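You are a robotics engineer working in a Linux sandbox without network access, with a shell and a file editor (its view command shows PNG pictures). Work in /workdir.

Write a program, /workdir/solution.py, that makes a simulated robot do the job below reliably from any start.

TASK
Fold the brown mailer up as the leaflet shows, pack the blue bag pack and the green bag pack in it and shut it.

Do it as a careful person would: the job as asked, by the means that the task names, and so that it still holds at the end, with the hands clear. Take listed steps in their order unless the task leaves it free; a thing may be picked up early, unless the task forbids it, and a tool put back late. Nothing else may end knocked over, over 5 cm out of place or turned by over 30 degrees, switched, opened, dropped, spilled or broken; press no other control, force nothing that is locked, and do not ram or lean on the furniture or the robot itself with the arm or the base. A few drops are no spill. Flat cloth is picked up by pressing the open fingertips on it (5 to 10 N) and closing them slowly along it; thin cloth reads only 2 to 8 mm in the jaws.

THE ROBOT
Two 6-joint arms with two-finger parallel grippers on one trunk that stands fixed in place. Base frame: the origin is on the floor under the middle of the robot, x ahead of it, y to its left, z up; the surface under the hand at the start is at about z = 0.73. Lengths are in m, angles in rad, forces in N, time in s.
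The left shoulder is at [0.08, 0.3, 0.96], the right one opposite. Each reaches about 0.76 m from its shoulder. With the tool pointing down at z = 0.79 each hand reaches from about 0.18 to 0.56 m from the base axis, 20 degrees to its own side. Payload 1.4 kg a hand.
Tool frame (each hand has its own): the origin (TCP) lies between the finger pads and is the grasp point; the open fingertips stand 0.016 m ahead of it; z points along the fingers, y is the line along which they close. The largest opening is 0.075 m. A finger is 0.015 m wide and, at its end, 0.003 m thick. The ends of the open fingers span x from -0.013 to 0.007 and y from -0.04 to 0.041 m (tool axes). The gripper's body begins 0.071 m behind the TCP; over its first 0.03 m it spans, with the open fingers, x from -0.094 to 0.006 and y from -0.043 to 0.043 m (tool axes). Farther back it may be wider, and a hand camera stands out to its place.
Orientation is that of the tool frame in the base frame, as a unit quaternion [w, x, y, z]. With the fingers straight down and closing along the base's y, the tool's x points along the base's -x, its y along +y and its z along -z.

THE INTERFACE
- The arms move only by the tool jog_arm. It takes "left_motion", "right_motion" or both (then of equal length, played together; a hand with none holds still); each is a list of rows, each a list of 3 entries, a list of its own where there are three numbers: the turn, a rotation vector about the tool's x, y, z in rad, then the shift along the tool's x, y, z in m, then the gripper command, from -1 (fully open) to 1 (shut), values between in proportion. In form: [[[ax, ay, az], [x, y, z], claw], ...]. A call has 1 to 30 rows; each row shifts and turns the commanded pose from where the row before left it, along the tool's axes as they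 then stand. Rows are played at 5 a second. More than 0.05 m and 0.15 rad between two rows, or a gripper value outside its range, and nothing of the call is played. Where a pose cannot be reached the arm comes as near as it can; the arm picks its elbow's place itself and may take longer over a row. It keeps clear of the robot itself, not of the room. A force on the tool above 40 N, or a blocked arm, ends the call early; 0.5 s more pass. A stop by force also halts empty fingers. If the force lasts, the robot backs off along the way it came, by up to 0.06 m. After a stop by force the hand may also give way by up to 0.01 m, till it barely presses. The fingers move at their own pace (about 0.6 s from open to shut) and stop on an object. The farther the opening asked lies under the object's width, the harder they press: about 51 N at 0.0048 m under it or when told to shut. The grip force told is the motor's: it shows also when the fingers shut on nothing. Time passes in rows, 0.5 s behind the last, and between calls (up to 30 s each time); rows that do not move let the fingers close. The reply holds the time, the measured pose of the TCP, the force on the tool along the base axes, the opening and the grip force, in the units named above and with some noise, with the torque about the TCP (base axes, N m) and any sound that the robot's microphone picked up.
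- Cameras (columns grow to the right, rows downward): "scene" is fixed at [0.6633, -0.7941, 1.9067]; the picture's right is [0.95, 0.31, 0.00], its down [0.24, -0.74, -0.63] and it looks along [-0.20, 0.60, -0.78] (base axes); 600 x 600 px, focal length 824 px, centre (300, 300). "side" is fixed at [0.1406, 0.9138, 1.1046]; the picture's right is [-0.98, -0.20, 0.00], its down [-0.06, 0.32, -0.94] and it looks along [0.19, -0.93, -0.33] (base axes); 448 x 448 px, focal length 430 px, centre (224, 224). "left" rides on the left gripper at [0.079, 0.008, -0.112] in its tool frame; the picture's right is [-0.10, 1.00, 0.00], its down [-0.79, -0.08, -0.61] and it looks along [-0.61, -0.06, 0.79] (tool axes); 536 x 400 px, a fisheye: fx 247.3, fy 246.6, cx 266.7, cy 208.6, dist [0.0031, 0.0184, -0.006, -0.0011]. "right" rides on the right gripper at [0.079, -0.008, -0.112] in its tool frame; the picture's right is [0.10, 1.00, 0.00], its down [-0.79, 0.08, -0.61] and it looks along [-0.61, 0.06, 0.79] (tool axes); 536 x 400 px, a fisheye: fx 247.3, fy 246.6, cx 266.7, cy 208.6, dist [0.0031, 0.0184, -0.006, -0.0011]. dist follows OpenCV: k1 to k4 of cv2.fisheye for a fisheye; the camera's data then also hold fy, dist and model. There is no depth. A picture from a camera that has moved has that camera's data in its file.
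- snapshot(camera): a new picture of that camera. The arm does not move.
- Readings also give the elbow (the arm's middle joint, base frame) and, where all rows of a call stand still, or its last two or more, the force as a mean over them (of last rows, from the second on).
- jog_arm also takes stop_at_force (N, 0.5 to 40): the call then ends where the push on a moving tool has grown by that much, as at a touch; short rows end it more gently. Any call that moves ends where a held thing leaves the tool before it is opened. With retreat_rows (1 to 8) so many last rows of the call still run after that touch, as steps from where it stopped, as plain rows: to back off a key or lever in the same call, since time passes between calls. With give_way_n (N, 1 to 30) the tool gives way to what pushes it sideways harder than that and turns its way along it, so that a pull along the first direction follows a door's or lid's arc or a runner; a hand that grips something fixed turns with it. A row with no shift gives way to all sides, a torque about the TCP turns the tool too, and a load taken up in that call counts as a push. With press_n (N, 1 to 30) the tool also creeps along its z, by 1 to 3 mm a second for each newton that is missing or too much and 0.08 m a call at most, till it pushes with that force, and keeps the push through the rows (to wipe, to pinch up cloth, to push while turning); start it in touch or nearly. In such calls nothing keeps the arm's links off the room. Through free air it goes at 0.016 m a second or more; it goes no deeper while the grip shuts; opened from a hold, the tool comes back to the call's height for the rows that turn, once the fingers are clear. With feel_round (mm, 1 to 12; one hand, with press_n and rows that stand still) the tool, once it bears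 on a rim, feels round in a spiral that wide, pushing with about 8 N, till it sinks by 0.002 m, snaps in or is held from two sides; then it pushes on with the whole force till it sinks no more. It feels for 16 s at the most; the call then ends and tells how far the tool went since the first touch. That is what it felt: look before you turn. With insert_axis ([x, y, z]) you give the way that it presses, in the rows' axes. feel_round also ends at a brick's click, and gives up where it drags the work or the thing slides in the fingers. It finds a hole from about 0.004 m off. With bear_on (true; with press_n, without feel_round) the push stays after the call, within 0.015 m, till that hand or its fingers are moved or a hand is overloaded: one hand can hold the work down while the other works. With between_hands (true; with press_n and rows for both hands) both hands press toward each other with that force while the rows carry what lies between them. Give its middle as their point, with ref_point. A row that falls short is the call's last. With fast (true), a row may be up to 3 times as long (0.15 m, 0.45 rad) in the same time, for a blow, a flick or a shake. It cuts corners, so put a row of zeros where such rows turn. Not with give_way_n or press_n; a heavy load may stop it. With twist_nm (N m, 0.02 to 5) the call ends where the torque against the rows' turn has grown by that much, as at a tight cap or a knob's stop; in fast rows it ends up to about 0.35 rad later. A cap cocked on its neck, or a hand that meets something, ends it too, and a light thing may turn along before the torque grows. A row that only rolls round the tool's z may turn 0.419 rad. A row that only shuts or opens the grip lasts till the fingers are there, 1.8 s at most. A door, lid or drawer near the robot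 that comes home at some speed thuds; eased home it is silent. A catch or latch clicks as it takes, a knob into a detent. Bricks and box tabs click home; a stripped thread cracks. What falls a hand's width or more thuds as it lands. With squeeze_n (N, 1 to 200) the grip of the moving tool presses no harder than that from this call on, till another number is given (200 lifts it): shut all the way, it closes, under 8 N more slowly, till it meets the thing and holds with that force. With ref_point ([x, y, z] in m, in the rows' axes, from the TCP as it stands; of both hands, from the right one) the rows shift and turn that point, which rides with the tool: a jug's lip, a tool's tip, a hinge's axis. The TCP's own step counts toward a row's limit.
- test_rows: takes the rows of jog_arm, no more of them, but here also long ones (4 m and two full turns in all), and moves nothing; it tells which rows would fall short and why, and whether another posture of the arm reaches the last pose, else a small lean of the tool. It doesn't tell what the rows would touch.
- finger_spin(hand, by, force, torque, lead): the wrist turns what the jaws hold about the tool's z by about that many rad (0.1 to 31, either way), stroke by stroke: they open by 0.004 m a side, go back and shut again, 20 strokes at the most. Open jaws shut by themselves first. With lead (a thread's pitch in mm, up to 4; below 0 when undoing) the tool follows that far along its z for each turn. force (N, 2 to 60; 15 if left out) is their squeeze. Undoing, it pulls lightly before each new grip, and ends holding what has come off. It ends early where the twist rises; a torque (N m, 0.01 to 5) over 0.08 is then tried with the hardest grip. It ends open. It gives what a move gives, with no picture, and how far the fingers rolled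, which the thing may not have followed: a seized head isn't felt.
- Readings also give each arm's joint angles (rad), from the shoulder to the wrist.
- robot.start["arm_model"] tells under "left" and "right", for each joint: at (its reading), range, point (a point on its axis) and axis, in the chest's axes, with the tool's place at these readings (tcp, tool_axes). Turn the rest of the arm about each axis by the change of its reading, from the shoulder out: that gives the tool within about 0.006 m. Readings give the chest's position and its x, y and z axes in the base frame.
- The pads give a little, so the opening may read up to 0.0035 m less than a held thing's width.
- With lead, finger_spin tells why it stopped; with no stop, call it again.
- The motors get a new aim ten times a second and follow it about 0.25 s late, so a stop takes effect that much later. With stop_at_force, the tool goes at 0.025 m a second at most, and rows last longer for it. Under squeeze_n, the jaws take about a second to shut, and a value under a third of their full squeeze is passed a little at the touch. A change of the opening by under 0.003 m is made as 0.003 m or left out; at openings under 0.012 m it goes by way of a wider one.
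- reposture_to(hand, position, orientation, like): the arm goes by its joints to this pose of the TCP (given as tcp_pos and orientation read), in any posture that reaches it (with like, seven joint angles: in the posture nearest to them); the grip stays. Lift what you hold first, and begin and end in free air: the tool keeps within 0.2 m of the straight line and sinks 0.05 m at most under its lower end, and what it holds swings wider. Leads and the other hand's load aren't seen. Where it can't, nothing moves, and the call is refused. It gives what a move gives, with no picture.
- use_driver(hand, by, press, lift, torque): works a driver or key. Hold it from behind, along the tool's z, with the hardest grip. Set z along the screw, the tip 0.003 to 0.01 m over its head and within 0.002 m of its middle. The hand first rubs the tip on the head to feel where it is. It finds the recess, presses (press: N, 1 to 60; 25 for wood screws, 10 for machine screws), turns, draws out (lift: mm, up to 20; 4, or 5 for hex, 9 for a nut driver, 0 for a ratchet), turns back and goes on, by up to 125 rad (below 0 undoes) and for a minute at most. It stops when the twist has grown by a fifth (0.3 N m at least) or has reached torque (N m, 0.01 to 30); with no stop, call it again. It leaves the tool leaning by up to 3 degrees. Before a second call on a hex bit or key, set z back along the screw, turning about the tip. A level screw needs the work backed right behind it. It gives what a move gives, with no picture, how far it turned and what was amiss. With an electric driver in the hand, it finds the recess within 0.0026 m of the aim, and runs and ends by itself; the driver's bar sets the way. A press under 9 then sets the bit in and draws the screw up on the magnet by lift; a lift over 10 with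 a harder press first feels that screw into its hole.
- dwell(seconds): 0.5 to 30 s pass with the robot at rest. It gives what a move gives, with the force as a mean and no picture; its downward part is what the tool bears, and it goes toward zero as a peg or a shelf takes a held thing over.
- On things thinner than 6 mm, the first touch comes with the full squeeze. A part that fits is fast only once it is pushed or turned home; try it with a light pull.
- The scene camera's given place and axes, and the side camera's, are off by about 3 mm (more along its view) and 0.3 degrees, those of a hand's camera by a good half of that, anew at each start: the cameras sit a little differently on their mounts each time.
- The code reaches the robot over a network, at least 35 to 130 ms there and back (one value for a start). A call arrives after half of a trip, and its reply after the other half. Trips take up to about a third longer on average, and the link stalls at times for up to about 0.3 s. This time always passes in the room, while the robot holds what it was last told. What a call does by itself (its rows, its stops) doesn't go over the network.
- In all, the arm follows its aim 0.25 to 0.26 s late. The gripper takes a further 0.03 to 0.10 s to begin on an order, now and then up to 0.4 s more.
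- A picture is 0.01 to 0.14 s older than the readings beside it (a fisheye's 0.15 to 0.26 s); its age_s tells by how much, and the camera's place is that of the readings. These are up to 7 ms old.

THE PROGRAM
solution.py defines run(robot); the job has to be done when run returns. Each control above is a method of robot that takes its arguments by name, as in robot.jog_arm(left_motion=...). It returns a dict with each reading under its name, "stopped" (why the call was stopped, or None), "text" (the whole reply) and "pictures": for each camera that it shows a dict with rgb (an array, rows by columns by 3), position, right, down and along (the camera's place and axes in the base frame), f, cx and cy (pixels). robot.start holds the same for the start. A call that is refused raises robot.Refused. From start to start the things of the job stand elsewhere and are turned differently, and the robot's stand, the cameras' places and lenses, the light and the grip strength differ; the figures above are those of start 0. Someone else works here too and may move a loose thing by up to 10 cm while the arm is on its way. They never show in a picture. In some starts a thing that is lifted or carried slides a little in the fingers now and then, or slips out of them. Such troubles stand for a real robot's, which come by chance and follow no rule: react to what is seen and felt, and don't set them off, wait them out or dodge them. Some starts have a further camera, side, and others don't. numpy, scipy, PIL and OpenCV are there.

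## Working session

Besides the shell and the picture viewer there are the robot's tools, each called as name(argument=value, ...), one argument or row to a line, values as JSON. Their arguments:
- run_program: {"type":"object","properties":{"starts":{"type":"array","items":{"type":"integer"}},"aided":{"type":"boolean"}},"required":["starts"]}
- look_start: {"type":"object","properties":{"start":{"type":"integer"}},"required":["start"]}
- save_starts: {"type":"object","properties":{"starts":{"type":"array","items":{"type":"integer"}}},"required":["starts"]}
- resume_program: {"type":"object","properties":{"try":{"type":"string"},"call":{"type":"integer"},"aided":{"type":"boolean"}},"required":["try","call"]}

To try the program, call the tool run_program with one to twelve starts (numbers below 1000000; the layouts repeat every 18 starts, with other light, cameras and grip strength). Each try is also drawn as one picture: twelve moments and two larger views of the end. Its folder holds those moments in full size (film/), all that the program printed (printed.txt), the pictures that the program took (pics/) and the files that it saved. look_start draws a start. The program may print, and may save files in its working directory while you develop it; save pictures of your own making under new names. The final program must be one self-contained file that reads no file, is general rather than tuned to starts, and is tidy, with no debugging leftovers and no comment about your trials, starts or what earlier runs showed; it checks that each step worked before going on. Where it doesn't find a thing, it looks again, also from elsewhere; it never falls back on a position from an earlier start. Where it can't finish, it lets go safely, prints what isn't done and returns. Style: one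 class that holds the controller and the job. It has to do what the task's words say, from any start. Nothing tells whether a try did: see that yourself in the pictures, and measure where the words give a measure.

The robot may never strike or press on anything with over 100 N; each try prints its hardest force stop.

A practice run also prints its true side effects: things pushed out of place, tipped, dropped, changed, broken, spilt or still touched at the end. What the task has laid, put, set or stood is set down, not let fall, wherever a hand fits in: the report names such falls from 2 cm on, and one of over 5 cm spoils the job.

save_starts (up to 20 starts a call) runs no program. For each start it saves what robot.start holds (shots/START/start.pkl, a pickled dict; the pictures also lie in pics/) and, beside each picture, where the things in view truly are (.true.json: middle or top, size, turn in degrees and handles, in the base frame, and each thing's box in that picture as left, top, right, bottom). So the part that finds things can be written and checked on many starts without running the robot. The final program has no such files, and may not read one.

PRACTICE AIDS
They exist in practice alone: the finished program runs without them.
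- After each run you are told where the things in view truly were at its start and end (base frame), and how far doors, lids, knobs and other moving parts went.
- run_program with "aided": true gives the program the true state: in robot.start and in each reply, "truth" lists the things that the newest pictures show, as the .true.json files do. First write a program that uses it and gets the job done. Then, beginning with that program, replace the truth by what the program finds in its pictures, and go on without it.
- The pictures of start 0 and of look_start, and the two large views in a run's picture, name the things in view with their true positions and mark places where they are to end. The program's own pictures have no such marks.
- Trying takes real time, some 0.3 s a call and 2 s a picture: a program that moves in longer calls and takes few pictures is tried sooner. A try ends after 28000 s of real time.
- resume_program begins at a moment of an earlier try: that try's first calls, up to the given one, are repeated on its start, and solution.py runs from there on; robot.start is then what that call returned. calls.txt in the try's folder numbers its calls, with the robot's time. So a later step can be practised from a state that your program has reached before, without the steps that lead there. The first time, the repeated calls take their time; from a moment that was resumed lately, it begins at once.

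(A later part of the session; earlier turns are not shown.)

```bash
cd /workdir && cp solution.py old/probe_truth.py && cat old/probe_truth.py && cp old/final_v2.py solution.py && ls && wc -l src/*.py solution.py
```

```text
def run(robot):
    T={}
    for c in('scene','left','right'):
        t=robot.snapshot(camera=c)['truth']
        for x in (t['things'] if isinstance(t,dict) else t): T[x['name']]=x
    for n,x in T.items():
        if 'pack' in n or n=='brown mailer': print(n,x['centre'],x.get('size'),x['yaw'],x.get('tilt'))
        elif 'wing' in n or 'lid' in n or 'tuck' in n: print(n,x['now'])
M.py
__pycache__
blank.py
build.py
cams.pkl
cams.py
cmp.py
ctl.py
dev.py
dry.py
dry2.py
dry3.py
dry4.py
dry5.py
dry6.py
e1.py
e2.py
ed.py
edge.py
ends_095.png
ends_108.png
ends_108_hand.png
ex.py
ex2.py
feas.py
fik.py
final.py
final_solution.py
fr.py
fr2.py
job.py
kin.py
lf.sh
lg.py
lg2.py
lg3.py
lg4.py
lt.sh
model.py
mont.py
off.py
old
pf.py
pics
px.py
pxs.py
runs
s1.py
s2.py
s3.py
s4.py
sc1.pkl
sc2.pkl
sets.pkl
sets2.pkl
sh.sh
shots
show.py
slip.py
slip71.png
slip71b.png
solution.py
src
start0
t1.py
t10.py
t11.py
t12.py
t13.py
t14.py
t15.py
t16.py
t17.py
t18.py
t19.py
t2.py
t20.py
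t21.py
t22.py
t23.py
t24.py
t25.py
t3.py
t4.py
t5.py
t55.py
t6.py
t7.py
t8.py
t9.py
v
vis.pkl
vis.py
vis2.py
whole.py
wx.py
   216 src/0_head.py
   311 src/1_arm.py
   224 src/2_sight.py
   235 src/3_survey.py
   157 src/5_walls.py
   169 src/6_sides.py
   234 src/7_lid.py
    97 src/9_tail.py
  1591 solution.py
  3234 total
```

```bash
cd /workdir && cat dev.py whole.py build.py final.py M.py ed.py
```

```text
"""dev harness: truth, marks, logs"""
import numpy as np,pickle,re
from job import *
np.set_printoptions(precision=1,suppress=True,linewidth=200)
def key(n):
    w=n.split()[2:]
    s={'left':1,'right':-1}.get(w[0])
    if s: return ({'front ear':'front ear','back ear':'back ear','outer wall':'outer','wall top':'top','inner wall':'inner','lid wing':'wing'}[' '.join(w[1:])],s)
    return w[0]
def short(k): return k if isinstance(k,str) else 'LR'[k[1]<0]+''.join(w[0] for w in k[0].split())
class Spy:
    def __init__(s,robot,job): s.r=robot;s.j=job;s.start=robot.start;s.Refused=robot.Refused
    def __getattr__(s,name):
        def f(**k):
            r=getattr(s.r,name)(**k);j=s.j
            j.n+=1;j.note(r)
            e=dict(kind=name,n=j.n,r={a:b for a,b in r.items() if a not in('pictures','truth')},truth=dict(j.truth),target=dict(j.target),error=dict(j.error),place=j.place.copy(),angle=dict(j.angle),st={a:(b.copy() if isinstance(b,(dict,set)) else b) for a,b in j.__dict__.items() if a not in('robot','log','reading','sounds','go','trace')})
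            if name=='snapshot': e.update(c=k['camera'],cam=r['pictures'][k['camera']],r={a:b for a,b in j.reading.items() if a not in('pictures','truth')},kind='snap')
            j.log.append(e)
            if r.get('stopped') or any('out of reach' in a for a in r): j.say(f"STOP {j.n} {r['stopped']} {[(a,r[a]) for a in r if 'out of reach' in a]}")
            for a in r:
                if 'sound' in a or 'hear' in a: j.say(f'SOUND {j.n} {r[a]}')
            return r
        return f
class Dev(MailerJob):
    DRY=False
    def __init__(s,robot,resume=None):
        s.n=0;s.truth={};s.log=[]
        if resume:
            if isinstance(resume[1],int):
                e=[e for e in pickle.load(open(f'/workdir/runs/{resume[0]}/log.pkl','rb'))['log'] if e['n']==resume[1]][0];st=dict(e['st'],reading=e['r'],sounds=[])
                if e['kind']=='snap':
                    e=[e for e in pickle.load(open(f'/workdir/runs/{resume[0]}/log.pkl','rb'))['log'] if e['n']==resume[1]+1][0];st.update(place=e['st']['place'],angle=e['st']['angle'])
            else: st=pickle.load(open(f'/workdir/runs/{resume[0]}/state_{resume[1]}.pkl','rb'))
            if 'cmd' in st:
                robot.start['arm_model']=st['model'];MailerJob.__init__(s,robot)
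                for h,n in NAME.items():
                    s.command[h]=st['cmd'][n];s.width[h]=(1-st['grip'][n])*37.5;s.error[h]=st['par'][n];s.target[h]=st['qc'][n];s.aim[h]=st['aim'][n];s.heading[h]=st['dir'][n];s.sightings[h]=st['obs'][n]
                s.n=st['n'];s.truth=st['truth']
            else: s.adrift=set();s.clicks=0;s.__dict__.update(st)
            if not s.DRY and 'left_tcp_pos' in robot.start: s.reading=robot.start
        else: MailerJob.__init__(s,robot)
        s.robot=Spy(robot,s);s.note(robot.start)
    def note(s,r):
        t=r.get('truth')
        if t:
            for x in (t['things'] if isinstance(t,dict) else t): s.truth[x['name']]=dict(x,n=s.n)
    def tplace(s):
        m=s.truth['brown mailer'];return np.array([m['centre'][0]*1000,m['centre'][1]*1000,wrap(m['yaw']+90)])
    def tangles(s): return {key(n):t['now'] for n,t in s.truth.items() if 'now' in t}
    def cheat(s,*cams):
        for c in cams: s.robot.snapshot(camera=c)
        s.place=s.tplace();s.angle.update(s.tangles())
    def trace(s,tag,*hands):
        o=f'[{s.n}] {tag}'
        for h in hands: o+=f" {NAME[h][0]}{s.frame()[0].T@(s.where(h)[0]-[*s.place[:2],0])} F{s.frame()[0].T@s.reading[NAME[h]+'_wrist_force']} w{s.read_width(h):.1f}"
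        if 'brown mailer' in s.truth:
            m=s.truth['brown mailer'];o+=f" | {s.tplace().round().astype(int)} z{m['centre'][2]*1000-731.5:.0f} t{m['tilt']} "+' '.join(f"{short(key(n))}={t['now']:.0f}"+('' if t['n']==s.n else '?') for n,t in sorted(s.truth.items()) if 'now' in t and abs(t['now'])>1.9 and not re.search(s.HIDE,n))
        s.say(o,tag)
    def view(s,*a,**k): pass
    def withdraw(s):
        import sys
        s.say(f'[{s.n}] WITHDRAW {sys.exc_info()[1]}');MailerJob.withdraw(s)
    QUIET=();HIDE='xx'
    def report(s,tag,*a):
        if tag=='look':
            pl,an,sh,c,un=a;o=f'[{s.n}] look {pl} {sh:.2f} {c} '
            T=s.tangles() if 'brown mailer' in s.truth else None
            if T is not None: o+=f"err {(pl-s.tplace()+180)%360-180} t{s.truth['brown mailer']['tilt']} "
            o+=' '.join(f'{short(k)}={v:.0f}'+(f"({T.get(k,0):.0f})" if T is not None else '') for k,v in an.items() if k in tuple(un)+s.loose or T is not None and abs(T.get(k,0)-v)>10)
            return s.say(o,tag)
        o=f'[{s.n}] {tag} '+' '.join(f'{x:.2f}' if isinstance(x,(float,np.floating)) else str(x) for x in a)
        if tag=='blank' and 'brown mailer' in s.truth: o+=f' err {(a[0]-s.tplace()+180)%360-180}'
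        if tag in('pack','near','laid','inside') and a[0]+' bag pack' in s.truth:
            t=s.truth[a[0]+' bag pack'];o+=f" err {(a[1]-[t['centre'][0]*1000,t['centre'][1]*1000,t['yaw']]+90)%180-90}"
        s.say(o,tag)
    def say(s,o,tag=''):
        open('full.txt','a').write(o+'\n')
        if not(s.QUIET is True or tag in s.QUIET): print(o)
    def snap(s,*cams):
        for c in cams: s.robot.snapshot(camera=c)
    def mark(s,name):
        st={k:v for k,v in s.__dict__.items() if k not in('robot','log','go','trace')};st['reading']={k:v for k,v in s.reading.items() if k!='pictures'}
        pickle.dump(st,open(f'state_{name}.pkl','wb'));s.say(f"MARK {name} {s.n} t={s.reading.get('time_s')}",'mark')
    def save(s): pickle.dump(dict(log=s.log,links=s.links,truth=s.truth),open('log.pkl','wb'))
    def route(s,hand,legs):
        st=MailerJob.route(s,hand,legs)
        if st and not s.DRY:
            q=min((x[0] for x in st),key=lambda q:s.slack(hand,q))
            if s.slack(hand,q)<.01:
                import sys;f=sys._getframe(1);names=[]
                while f: names.append(f.f_code.co_name);f=f.f_back
                s.say(f'TIGHT {s.n} {NAME[hand]} {s.slack(hand,q):.2f} {np.array2string(q,precision=2)} {[n for n in names if n not in("go","<dictcomp>")][:2]}')
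        return st
    def out_of_reach(s,routes):
        for h,st in routes.items():
            for i,x in enumerate(st):
                if s.slack(h,x[0])<-.05: (print if s.DRY else s.say)(f'REACH {s.n} {NAME[h]} {i} {len(st)} {np.array2string(x[0],precision=2)}');break
        if not s.DRY: raise Trouble('reach')
def main(f,resume=None):
    def run(robot):
        d=Dev(robot,resume)
        try: f(d)
        except Trouble as e: print('TROUBLE',e);d.trace('end',1,-1)
        finally: d.save()
    return run
import sys; sys.path.insert(0,'/workdir')
from dev import *
def f(d):
    d.QUIET=True
    d.work()
run=main(f)
import glob
open('/workdir/job.py','w').write(''.join(open(f).read() for f in sorted(glob.glob('/workdir/src/*.py'))))
"""src -> final_solution.py without the dev hooks"""
import build,re,ast
s=open('job.py').read()
s=re.sub(r"(?m)^ *self\.(trace|report|view|snap|mark)\(.*\n","",s)
a="            self.out_of_reach(routes)\n";assert a in s
s=s.replace(a,"            raise Trouble('a pose is out of reach')\n")
a="    def out_of_reach(self, routes):\n        raise Trouble('a pose is out of reach')\n\n";assert a in s
s=s.replace(a,"")
tree=ast.parse(s)
open('final_solution.py','w').write(s)
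for f in ast.walk(tree):
    if isinstance(f,ast.FunctionDef):
        st={n.id for n in ast.walk(f) if isinstance(n,ast.Name) and isinstance(n.ctx,ast.Store)}|{a.arg for a in f.args.args}
        ld={n.id for n in ast.walk(f) if isinstance(n,ast.Name) and isinstance(n.ctx,ast.Load)}
        if st-ld-{'_','self'}: print('unused',f.name,st-ld-{'_','self'})
defs={n.name for n in ast.walk(tree) if isinstance(n,ast.FunctionDef)}
attrs={n.attr for n in ast.walk(tree) if isinstance(n,ast.Attribute) and isinstance(n.ctx,ast.Load)}|{n.id for n in ast.walk(tree) if isinstance(n,ast.Name) and isinstance(n.ctx,ast.Load)}
print('never called',defs-attrs)
own={n.attr for n in ast.walk(tree) if isinstance(n,ast.Attribute) and isinstance(n.value,ast.Name) and n.value.id=='self'}
stored={n.attr for n in ast.walk(tree) if isinstance(n,ast.Attribute) and isinstance(n.ctx,ast.Store)}
print('undefined',own-defs-stored)
print('unused globals',{t.id for n in tree.body if isinstance(n,ast.Assign) for t in ast.walk(n) if isinstance(t,ast.Name) and isinstance(t.ctx,ast.Store)}-attrs)
print(len(s.splitlines()),'lines, longest',max(map(len,s.splitlines())))
import cv2
from mont import mont
def M(r,names,out,cols,crop=None,z=1):
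    ims=[]
    for k,n in enumerate(names):
        i=cv2.imread(f'runs/{r}/pics/{n}.png')
        if crop:
            x,y,w,h=crop[k] if isinstance(crop,list) else crop;i=cv2.resize(i[y:y+h,x:x+w],None,fx=z,fy=z,interpolation=cv2.INTER_CUBIC)
        cv2.putText(i,n,(5,20),0,.6,(0,255,255),2);ims.append(i)
    cv2.imwrite(out,mont(ims,cols))
def sub(f,a,b,n=1):
    f=f if '/' in f or '.' in f else __import__('glob').glob(f'src/{f}*')[0]
    s=open(f).read();assert s.count(a)==n,(f,a,s.count(a));open(f,'w').write(s.replace(a,b))
```

```bash
cd /workdir && cat src/0_head.py src/1_arm.py
```

```text
"""Fold the brown mailer, pack the two bag packs in it and shut it.

The job is described in millimetres and degrees in the mailer's own frame: the origin lies
on the table under the middle of the base, X points to the lid, Y to the left of it, Z up.
The arms are described in metres and radians in the robot's base frame.
"""
import re
from contextlib import suppress
from types import SimpleNamespace

import cv2
import numpy as np

LEFT, RIGHT = 1, -1
NAME = {LEFT: 'left', RIGHT: 'right'}
DEG = np.pi / 180
TABLE = 0.730
DOWN = np.diag([-1.0, 1.0, -1.0])

# Arm: the six moving joints, their stiffness, and the lag that friction and sag give them.
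JOINTS = [0, 1, 3, 4, 5, 6]
STIFFNESS = np.array([80, 80, 80, 10, 10, 10.0])
FRICTION = np.array([0.43, 1.5, 1.0, 0.7, 0.72, 0.85]) * DEG
SAG = np.array([0, -0.3, 0, 0, 0, 0]) * DEG
MID_POSTURE = np.array([0.5, 0.8, 1.3, 0.7, 1.6, 0])

# Errors of an arm, as expected value and spread: joint offsets (6), shift and tilt of the
# shoulder (3 + 3), shift and tilt of the camera (3 + 3), backlash (6), joint scale (6).
ERROR_MEAN = np.r_[np.array([0, 1.1, 0, 0, 0, 0]) * DEG, -0.003, 0, 0, 0, -DEG, 0, np.zeros(6),
                   np.array([0.2, 0.1, 0.1, 0.2, 0.2, 0.15]) * DEG, 0, 0.005, 0.001, -0.004, -0.004, -0.002]
ERROR_SPREAD = np.r_[np.array([0.6, 0.6, 0.7, 3.5, 1.2, 3]) * DEG, 0.02, 0.008, 0.005, np.array([0.3, 0.3, 0.5]) * DEG,
                     0.0014, 0.0014, 0.0025, [0.25 * DEG] * 3, [0.06 * DEG] * 3, [0.12 * DEG] * 3, [0.003] * 6]


def rot(vector):
    return cv2.Rodrigues(np.array(vector, float))[0]


def rotvec(R):
    v = np.array([R[2, 1] - R[1, 2], R[0, 2] - R[2, 0], R[1, 0] - R[0, 1]]) / 2
    sine, cosine = np.linalg.norm(v), (np.trace(R) - 1) / 2
    if sine < 1e-6:
        return v if cosine > 0 else cv2.Rodrigues(R)[0].ravel()
    return v * np.arctan2(sine, cosine) / sine


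def quaternion_matrix(q):
    q = np.array(q, float) / np.linalg.norm(q)
    K = np.cross(np.eye(3), q[1:])
    return np.eye(3) + 2 * q[0] * K + 2 * K @ K


def matrix_quaternion(R):
    half = rotvec(R) / 2
    angle = np.linalg.norm(half)
    return [float(np.cos(angle)), *(half * np.sinc(angle / np.pi)).tolist()]


def spin(degrees):
    return rot([0, 0, degrees * DEG])


def wrap(degrees):
    return (degrees + 180) % 360 - 180


def attitude(heel, roll=0, pitch=0):
    """A hand that points down, its heel toward the given azimuth, then rolled and pitched."""
    return spin(heel) @ rot([roll * DEG, 0, 0]) @ rot([0, pitch * DEG, 0]) @ DOWN


def fingertip(side=0, width=0):
    """The end of one finger (side +-1) or the point between both, in the tool's frame."""
    return np.array([0.5, side * (width / 2 + 1), 16.0])


def panel_table():
    """name: (parent, point on the crease, axis of the fold, outline when flat)."""
    table = {
        'base': (None, None, None, [(-54, -93), (54, -93), (54, 93), (-54, 93)]),
        'front': ('base', (-54, 0), (0, 1), [(-113, -90), (-54, -90), (-54, 90), (-113, 90)]),
        'back': ('base', (54, 0), (0, -1), [(54, -90), (113, -90), (113, 90), (54, 90)]),
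        'lid': ('back', (113, 0), (0, -1), [(113, -82), (217.4, -82), (217.4, 82), (113, 82)]),
        'tuck': ('lid', (217.4, 0), (0, -1), [(217.4, -78), (253, -78), (265, -73), (269.5, -62),
                                              (269.5, 62), (265, 73), (253, 78), (217.4, 78)])}
    ear = [(57, 90), (111, 90), (110, 116), (95, 140), (60, 140), (57.5, 137)]
    wing = [(113.5, 82), (210.5, 82), (192, 132.5), (158, 132.5), (142, 122), (129, 110), (120, 98)]
    for side in (LEFT, RIGHT):
        for name, parent, crease, outline in (
                ('front ear', 'front', 90, [(-x, y) for x, y in ear[::-1]]),
                ('back ear', 'back', 90, ear),
                ('outer', 'base', 93, [(-55.5, 93), (55.5, 93), (55.5, 152.5), (-55.5, 152.5)]),
                ('top', ('outer', side), 152.5, [(-51.5, 152.5), (51.5, 152.5), (51.5, 159), (-51.5, 159)]),
                ('inner', ('top', side), 159, [(-51.5, 159), (51.5, 159), (49, 217), (-49, 217)]),
                ('wing', 'lid', 82, wing)):
            table[name, side] = (parent, (0, side * crease), (side, 0),
                                 [(x, side * y) for x, y in outline[::side]])
    return table


def rim_points(outline, height=0, inset=0):
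    """Points every few mm along an outline, and its direction at each but the corners."""
    points, directions = [], []
    corners = np.c_[outline, np.full(len(outline), height)]
    for a, b in zip(corners, np.roll(corners, -1, 0)):
        count, along = int(np.linalg.norm(b - a) / 6) + 1, (b - a) / np.linalg.norm(b - a)
        points += [a + (b - a) * i / count + inset * np.cross([0, 0, 1], along) for i in range(count)]
        directions += [along * (i > 0) for i in range(count)]
    return np.array(points), np.array(directions)


def side_folds(side, state):
    return {(part, side): angle for part, angle in zip(('outer', 'top', 'inner'), state)}


def panel_poses(angles):
    """Turn and shift that take each panel from the flat blank to its folded place."""
    poses = {'base': (np.eye(3), np.array([0, 0, 1.5]))}
    for name, (parent, crease, axis, _) in list(PANELS.items())[1:]:
        (R, t), fold, crease = poses[parent], rot(np.r_[axis, 0] * angles[name] * DEG), np.r_[crease, 0]
        poses[name] = R @ fold, R @ (crease - fold @ crease) + t
    return poses


def flat_shape(points, margin=0):
    """Which points (X, Y) lie on the flat blank, grown by a margin."""
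    image = np.zeros((700, 700), np.uint8)
    for *_, outline in PANELS.values():
        cv2.fillPoly(image, [np.round(np.add(outline, 350)).astype(np.int32)], 1)
    image = cv2.morphologyEx(image, cv2.MORPH_CLOSE, np.ones((5, 5)))
    depth = cv2.distanceTransform(image, cv2.DIST_L2, 5) - cv2.distanceTransform(1 - image, cv2.DIST_L2, 5)
    index = np.clip(np.round(points[..., :2] + 350), 0, 699).astype(int)
    return depth[index[..., 1], index[..., 0]] > -margin


def project(view, points):
    """Pixels of points given in mm in the base frame, with z counted from the table."""
    x, y, z = np.moveaxis((points - view.origin) @ view.axes, -1, 0)
    lens = view.lens
    if lens.get('model') == 'fisheye':
        radius = np.hypot(x, y) + 1e-9
        angle = np.minimum(np.arctan2(radius, z), 1.6)
        scale = angle * np.polyval([*lens['dist'][::-1], 1], angle ** 2) / radius
    else:
        scale = 1 / np.maximum(z, 1)
    return np.stack([lens['cx'] + lens['f'] * x * scale, lens['cy'] + lens.get('fy', lens['f']) * y * scale], -1)


def pixel_rays(view, step):
    """The direction, near enough, in which every few pixels look."""
    lens = view.lens
    v, u = np.mgrid[step // 2:view.light.shape[0]:step, step // 2:view.light.shape[1]:step]
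    x, y = (u - lens['cx']) / lens['f'], (v - lens['cy']) / lens['f']
    radius = np.hypot(x, y) + 1e-9
    angle = radius if lens.get('model') == 'fisheye' else np.arctan(radius)
    return np.stack([x / radius * np.sin(angle), y / radius * np.sin(angle), np.cos(angle)], -1) @ view.axes.T


def sample(image, pixels):
    """The image at pixels (rows x columns x 2), NaN outside it."""
    return cv2.remap(image, pixels.astype(np.float32), None, cv2.INTER_LINEAR, borderValue=(np.nan,) * 4)


def silhouette(view, rims):
    """The pixels that the panels with these rims cover."""
    cover = np.zeros(view.light.shape, np.float32)
    ends = np.cumsum([len(points) for faces in RIMS.values() for points, _ in faces])
    for polygon in np.split(project(view, rims), ends[:-1]):
        cv2.fillPoly(cover, [np.clip(polygon * 8, -1e5, 1e5).astype(np.int32)], 1, shift=3)
    return cover


def plan_grid(step, near, far, left, height=0):
    x, y = np.meshgrid(np.arange(near, far, step), np.arange(-left, left + 1, step), indexing='ij')
    return np.stack([x, y, np.full(x.shape, height)], -1).astype(float)


def jacobian(function, x, steps):
    """The value, and its change for one step of each variable."""
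    value = function(x)
    return value, np.array([(function(x + step * 0.01) - value) * 100 for step in np.diag(steps)]).T


PANELS = panel_table()
RIMS = {name: [rim_points(panel[3], face) for face in (-1.5, 1.5)] for name, panel in PANELS.items()}
PACK_TINT = {'blue': np.array([-0.5, 0, 0.5]), 'green': np.array([-1, 2, -1]) / 3}
SEATED = (90, 80, 99)
SIDE_STATES = [SEATED, (0, 0, 0), (15, 2, 2), (30, 5, 5), (50, 10, 8), (51, 35, 30), (51, 43, 55), (52, 45, 70)]
LEAN = 2.2
ATTEMPTS = 5
BLANK_MIDDLE = np.array([55.0, 0, 0])
SURVEY_TURNS = [(0, 0, -10), (-65, -30, -10), (75, 30, -10), (75, -30, 0), (30, 0, -40), (-50, 40, -30), (-85, 0, -30)]


class Trouble(Exception):
    """A step did not go as planned."""


class MailerJob:
    def __init__(self, robot):
        self.robot = robot
        self.reading = robot.start
        self.links, self.command, self.width, self.target, self.aim = {}, {}, {}, {}, {}
        self.heading, self.load, self.error, self.sightings = {}, {}, {}, {}
        for hand, name in NAME.items():
            self.links[hand] = self.measure_links(robot.start['arm_model'][name])
            self.error[hand] = ERROR_MEAN.copy()
            self.sightings[hand] = []
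            self.width[hand] = 75.0
            self.rest_here(hand)
        self.clicks, self.packs, self.adrift = 0, {}, set()
        self.place, self.held_place = np.zeros(3), np.zeros(3)
        self.angle, self.loose = dict.fromkeys(PANELS, 0.0), ()
        self.mirror, self.holder, self.attempt = 1, None, 0
        self.depth = self.limit = None

    # ------------------------------------------------------------------ kinematics

    def measure_links(self, model):
        chest = np.array([0, 0, 0.96])
        axes = np.array(model['axis'])[JOINTS]
        u, _, v = np.linalg.svd(np.array(model['tool_axes']).T)
        links = dict(at=np.array(model['at'])[JOINTS], range=np.array(model['range'])[JOINTS],
                     points=np.array(model['point'])[JOINTS] + chest,
                     axes=axes / np.linalg.norm(axes, axis=1)[:, None],
                     tcp=np.array(model['tcp']) + chest, tool=u @ v)
        posture = np.array([0, 0.5, 1.5, 1.0, np.pi / 2, 0])
        p, R, points, axes = self.chain(links, posture)
        along = np.linalg.lstsq(np.c_[axes[4], -axes[5]], points[5] - points[4], rcond=None)[0][0]
        wrist = points[4] + axes[4] * along
        plane = np.r_[points[1:4], [wrist]] @ [1, 0, 1j] - points[0, 0]
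        links.update(posture=posture, wrist=R.T @ (wrist - p), shoulder=plane[0], bones=np.diff(plane),
                     pitch=np.arctan2(R[0, 2], -R[2, 2]),
                     signs=np.sign([axes[0, 2], *-axes[1:4, 1], axes[4, 0], -axes[5, 2]]))
        return links

    @staticmethod
    def chain(links, q):
        """The tool's nominal pose, and a point on each joint's axis with its direction."""
        R, t, points, axes = np.eye(3), np.zeros(3), [], []
        for point, axis, turn in zip(links['points'], links['axes'], q - links['at']):
            points.append(R @ point + t)
            axes.append(R @ axis)
            step = rot(axis * turn)
            R, t = R @ step, t + R @ (point - step @ point)
        return R @ links['tcp'] + t, R @ links['tool'], np.array(points), np.array(axes)

    @staticmethod
    def unchain(links, p, R):
        """Joint angles for a nominal pose, elbow up; too far a pose overstretches the elbow."""
        wrist = p + R @ links['wrist']
        out = wrist[:2] - links['points'][0, :2]
        azimuth = np.arctan2(out[1], out[0])
        M = rot([0, 0, -azimuth]) @ R
        roll, pitch = np.arcsin(np.clip(M[1, 2], -1, 1)), np.arctan2(M[0, 2], -M[2, 2])
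        twist = attitude(0, roll / DEG).T @ rot([0, pitch, 0]) @ M
        pitch -= links['pitch']
        upper, fore, offset = links['bones']
        span = complex(np.hypot(*out), wrist[2]) - links['shoulder'] - offset * np.exp(1j * pitch)
        a, b = abs(upper), abs(fore)
        cosine = max((abs(span) ** 2 - a * a - b * b) / (2 * a * b), -1)
        elbow = np.arccos(cosine) if cosine < 1 else -np.sqrt(2 * cosine - 2)
        lift = np.angle(span) + np.arctan2(b * np.sin(elbow), a + b * np.cos(elbow))
        first, second = lift - np.angle(upper), lift - elbow - np.angle(fore)
        turns = [azimuth, first, second - first, pitch - second, roll, np.arctan2(twist[1, 0], twist[0, 0])]
        return links['posture'] + links['signs'] * turns

    def true_pose(self, hand, angles, error=None):
        e = self.error[hand] if error is None else error
        links = self.links[hand]
        p, R = self.chain(links, angles + e[:6] + e[24:] * (angles - MID_POSTURE))[:2]
        tilt, root = rot(e[9:12]), links['points'][0]
        return tilt @ (p - root) + root + e[6:9], tilt @ R

    def angles_for(self, hand, p, R):
        e, links = self.error[hand], self.links[hand]
        tilt, root = rot(e[9:12]), links['points'][0]
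        q = self.unchain(links, tilt.T @ (p - root - e[6:9]) + root, tilt.T @ R)
        return (q - e[:6] + e[24:] * MID_POSTURE) / (1 + e[24:])

    def slack(self, hand, angles):
        """How far the nearest joint is from its end stop."""
        low, high = self.links[hand]['range'].T
        return min((angles - low).min(), (high - angles).min())

    def balls(self, hand, angles, width):
        """Spheres (x, y, z above the table, radius; mm) that cover the hand and the arm."""
        p, R, points, axes = self.chain(self.links[hand], angles)
        finger = np.array([(0, 1, 12, 6), (-5, 2, 3, 11), (-10, 3, -8, 16), (-18, 5, -22, 23),
                           (-45, 7, -35, 21), (-15, 9, -47, 22), (-78, 9, -46, 21)]) + [0, width / 2, 0, 0]
        half = np.vstack([finger, [(-18, 22, -72, 26), (-70, 22, -72, 26)]])
        tool = np.vstack([half, half * [1, -1, 1, 1], [(-44, 0, z, 31) for z in (-110, -145, -180)],
                          [(20, 0, -120, 10), (50, 0, -120, 10), (83, 8 * hand, -119, 18)]])
        wrist = R @ [-44, 0, -167]
        shoulder, elbow, pitch, roll = (points[1:5] - p) * 1000
        motor = (roll - wrist) / np.linalg.norm(roll - wrist)
        crook = pitch + rot(0.24 * axes[2]) @ (elbow - pitch)
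        limbs = [(wrist + 35 * motor, wrist + 72 * motor, 2, 38), (pitch, wrist + 45 * motor, 2, 40),
                 (crook, pitch, 7, 38), (shoulder, elbow, 7, 42)]
        balls = np.vstack([np.c_[tool[:, :3] @ R.T, tool[:, 3]]] +
                          [np.c_[np.linspace(a, b, count), [radius] * count] for a, b, count, radius in limbs])
        p_true, R_true = self.true_pose(hand, angles)
        balls[:, :3] = balls[:, :3] @ R @ R_true.T + (p_true - [0, 0, TABLE]) * 1000
        return balls

    def posture(self, hand, leg):
        return self.angles_for(hand, leg['p'] - leg['R'] @ leg['by'], leg['R'])

    def ease(self, hand, leg):
        """How comfortably the arm reaches a leg's end, clear of its stand: above 0.2 is good."""
        angles = self.posture(hand, leg)
        x, y, z, radius = self.balls(hand, angles, leg['width'] or 0)[:-7].T
        stand = np.linalg.norm(np.clip([x - 166, np.abs(y) - 430, np.abs(z - 90) - 35], 0, None), axis=0) - radius
        return min(self.slack(hand, angles), angles[2] - 0.25, stand.min() / 100)

    def read_joints(self, hand):
        return np.array(self.reading[NAME[hand] + '_joint angles'])[JOINTS]

    def read_pose(self, hand):
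        return (np.array(self.reading[NAME[hand] + '_tcp_pos']),
                quaternion_matrix(self.reading[NAME[hand] + '_orientation']))

    def read_width(self, hand):
        return self.reading[NAME[hand] + '_grip_width'] * 1000

    def sensed_pose(self, hand, q=None, lag=None, error=None):
        """Where the tool truly is, from the motors' angles and the way they are pulled."""
        if q is None:
            q = self.read_joints(hand)
            lag = self.target[hand] - q
        e = self.error[hand] if error is None else error
        return self.true_pose(hand, q - e[18:24] * np.tanh(lag / (0.6 * FRICTION)), e)

    # ---------------------------------------------------------------------- motion

    def rest_here(self, hand):
        """The robot has taken the measured pose as its command."""
        self.command[hand] = self.read_pose(hand)
        self.target[hand] = self.read_joints(hand)
        self.aim[hand] = self.read_joints(hand)
        self.heading[hand] = np.zeros(6)
        self.load[hand] = np.zeros(6)

    def frame(self, place=None, mirror=None):
        """Axes and origin of the mailer's frame; mirrored work has its Y reversed."""
        x, y, turn = self.place if place is None else place
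        return spin(turn) * [1, mirror or self.mirror, 1], np.array([x / 1000, y / 1000, TABLE])

    def leg(self, point, turn, width=None, by=fingertip(), push=(0, 0, 0), at=None,
            pace=20, rows=None, place=None, mirror=None):
        """One straight move of the tool point `by` to `point`, pushing with `push` through `at`."""
        axes, origin = self.frame(place, mirror)
        flip = np.array([1, mirror or self.mirror, 1])
        R = axes @ (attitude(*turn) if len(np.shape(turn)) == 1 else turn) * flip
        by = by * flip / 1000
        p = axes @ point / 1000 + origin
        force = axes @ push
        lever = R @ by + (0 if at is None else axes @ np.subtract(at, point) / 1000)
        return dict(p=p, R=R, width=width, by=by, load=np.r_[force, np.cross(lever, force)],
                    pace=pace / 1000, rows=rows)

    def route(self, hand, legs):
        """Joint angles, opening and load for each row along the legs."""
        angles, width, load = self.aim[hand], self.width[hand], self.load[hand]
        steps = []
        for leg in legs:
            p0, R0 = self.true_pose(hand, angles)
            by, turn = leg['by'], rotvec(R0.T @ leg['R'])
            shift = leg['p'] - p0 - R0 @ by
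            width = width if leg['width'] is None else leg['width']
            first, last = angles, self.posture(hand, leg)
            rows = leg['rows'] or int(max(np.linalg.norm(shift) / leg['pace'],
                                          np.abs(last - first).max() / (5 * leg['pace']))) + 1
            for t in np.arange(1, rows + 1) / rows:
                if leg.get('swing'):
                    angles = first + (last - first) * t
                else:
                    R = R0 @ rot(turn * t)
                    angles = self.angles_for(hand, p0 + R0 @ by + shift * t - R @ by, R)
                steps.append((angles, width, load + (leg['load'] - load) * t))
            load = leg['load']
        return steps

    def go(self, legs, rest=0, **options):
        """Play the legs of one hand or both, and then some rows at rest."""
        routes = {hand: self.route(hand, way if isinstance(way, list) else [way]) for hand, way in legs.items()}
        if any(self.slack(hand, step[0]) < -0.05 for hand in routes for step in routes[hand]):
            self.out_of_reach(routes)
        steps = [{hand: route[min(i, len(route) - 1)] for hand, route in routes.items()}
                 for i in range(max(map(len, routes.values())) + rest)]
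        while steps:
            steps = self.play(steps, options)

    def play(self, steps, options):
        """Send as many steps as fit into one call, and return those that are left."""
        rows, step_of_row = {hand: [] for hand in steps[0]}, []
        idle = {hand: (self.aim[hand], self.width[hand], self.load[hand]) for hand in NAME}
        for index, step in enumerate(steps):
            poses = {hand: self.lead(hand, *step[hand]) for hand in step}
            parts = 1 + int(max(max(np.linalg.norm(p - self.command[hand][0]) / 0.048,
                                    np.linalg.norm(rotvec(self.command[hand][1].T @ R)) / 0.145)
                                for hand, (p, R) in poses.items()))
            if len(step_of_row) + parts > 30:
                break
            step_of_row += [index] * parts
            for left in range(parts, 0, -1):
                for hand, (p, R) in poses.items():
                    p0, R0 = self.command[hand]
                    shift, turn = (p - p0) / left, rotvec(R0.T @ R) / left
                    rows[hand].append([turn.tolist(), (R0.T @ shift).tolist(), 1 - self.width[hand] / 37.5])
                    self.command[hand] = (p0 + shift, R0 @ rot(turn))
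        stop = self.send(rows, options)
        if not stop:
            return steps[step_of_row[-1] + 1:]
        brushed = re.search(r'row (\d+) \((\w+) hand\): the held thing left', stop)
        if brushed:
            index = step_of_row[min(int(brushed[1]), len(step_of_row)) - 1]
            rest = [{**idle, **step} for step in steps[index:]]
            if rest[0][LEFT if brushed[2] == 'left' else RIGHT][1] > 0:
                return rest
        raise Trouble(stop.split(';')[0])

    def out_of_reach(self, routes):
        raise Trouble('a pose is out of reach')

    def lead(self, hand, angles, width, load):
        """The pose to command so that the arm comes to `angles` and bears `load` there."""
        links = self.links[hand]
        self.heading[hand] = np.clip(self.heading[hand] + (angles - self.aim[hand]) / (0.15 * DEG), -1, 1)
        p, _, points, axes = self.chain(links, angles)
        torque = np.cross(axes, p - points) @ load[:3] + axes @ load[3:]
        target = angles + self.heading[hand] * (FRICTION + self.error[hand][18:24]) + SAG + torque / STIFFNESS
        self.target[hand] = np.clip(target, links['range'][:, 0] + 0.01, links['range'][:, 1] - 0.01)
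        self.aim[hand], self.width[hand], self.load[hand] = angles, float(width), load
        return self.chain(links, self.target[hand])[:2]

    def send(self, rows, options):
        """Make the call, and tell why it ended early, if it did."""
        try:
            self.take(self.robot.jog_arm(**{NAME[hand] + '_motion': rows[hand] for hand in rows}, **options))
            stop = self.reading['stopped'] or next((key for key in self.reading if 'out of reach' in key), None)
        except self.robot.Refused as refusal:
            stop = f'a move is refused: {refusal}'
        if stop:
            for hand in NAME:
                self.rest_here(hand)
            self.adrift = set(NAME)
        return stop

    def take(self, reply):
        self.reading = reply
        self.clicks += str(reply.get('heard')).count('click')

    def wait(self, seconds):
        self.take(self.robot.dwell(seconds=seconds))

    def where(self, hand):
        """The fingertips' place in the base frame, in mm with z counted from the table, and the hand's axes."""
        p, R = self.sensed_pose(hand)
        return (p - [0, 0, TABLE]) * 1000 + R @ fingertip(), R

    def gap(self, hand, leg):
        """The step in mm from the hand to the end of a leg."""
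        p, R = self.sensed_pose(hand)
        return (leg['p'] - p - R @ leg['by']) * 1000

    def distance(self, hand, leg):
        return np.linalg.norm(self.gap(hand, leg))

    def shortfall(self, hand, leg):
        """The part of that step which lies along the leg's push."""
        return self.gap(hand, leg) @ leg['load'][:3] / np.linalg.norm(leg['load'][:3])

    def insist(self, hand, leg_for, force):
        """Raise a push till the hand gets near the end of its leg, and return that push."""
        for force in force + np.array([0, 1.2, 2.4, 3.6]):
            self.go({hand: leg_for(force)}, rest=1)
            self.trace(f'insist {force:.1f} {self.shortfall(hand, leg_for(force)):.1f}', hand)
            if self.shortfall(hand, leg_for(force)) < 6:
                break
        return force

    def spot(self, point, turn, width=None, **more):
        """A leg to a place given in the base frame, in mm, with z counted from the table."""
        return self.leg(point, turn, width, place=(0, 0, 0), mirror=1, **more)

    def free(self, point, turn, width=None, **more):
        """Such a leg through free air, made joint by joint."""
        return dict(self.spot(point, turn, width, pace=35, **more), swing=True)

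    def aside(self, hand, ahead=310):
        """The leg to where a hand is out of the way and its camera sees the mailer."""
        return self.free((ahead, hand * 380, 180), (0, -hand * 25, 0))

    def park(self, *hands, ahead=310):
        """Move hands aside; one whose command is in doubt after a stop gets a known one there."""
        self.go({hand: self.aside(hand, ahead) for hand in hands}, rest=3)
        for hand in self.adrift.intersection(hands):
            p, R = self.command[hand]
            with suppress(self.robot.Refused):
                self.take(self.robot.reposture_to(hand=NAME[hand], position=p.tolist(), orientation=matrix_quaternion(R),
                                                  like=self.reading[NAME[hand] + '_joint angles']))
                self.adrift.remove(hand)

    def withdraw(self):
        """Ease off, set down a pack that is held, let go, and draw both hands back and aside."""
        hands, self.holder = sorted(NAME, key=lambda hand: hand == self.holder), None
        for hand in hands:
            tip, R = self.where(hand)
            with suppress(Trouble):
                self.go({hand: self.spot(tip, R, rows=4)})
                if self.width[hand] == 0 and self.read_width(hand) > 40:
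                    self.go({hand: self.spot((*tip[:2], 5), R, pace=7)}, stop_at_force=12)
        for hand in hands:
            tip, R = self.where(hand)
            back = tip - 70 * R[:, 2] * (tip[2] < 160 or tip[1] * hand < 200)
            height = max(back[2], 150)
            legs = [self.spot(tip, R, min(self.read_width(hand) + 22, 75), rows=4),
                    self.spot(0.7 * tip + 0.3 * back, R, pace=7),
                    self.spot(back, R, 75, pace=7), self.spot((*back[:2], height), R)]
            if back[1] * hand < 150 and self.angle['back'] > 60:
                legs += [self.spot((275, back[1], height + 20), (-hand * 65, 0, -10)),
                         self.spot((275, hand * 150, 180), (-hand * 40,))]
            for leg in legs + [self.aside(hand)]:
                with suppress(Trouble):
                    self.go({hand: leg}, squeeze_n=200)
```

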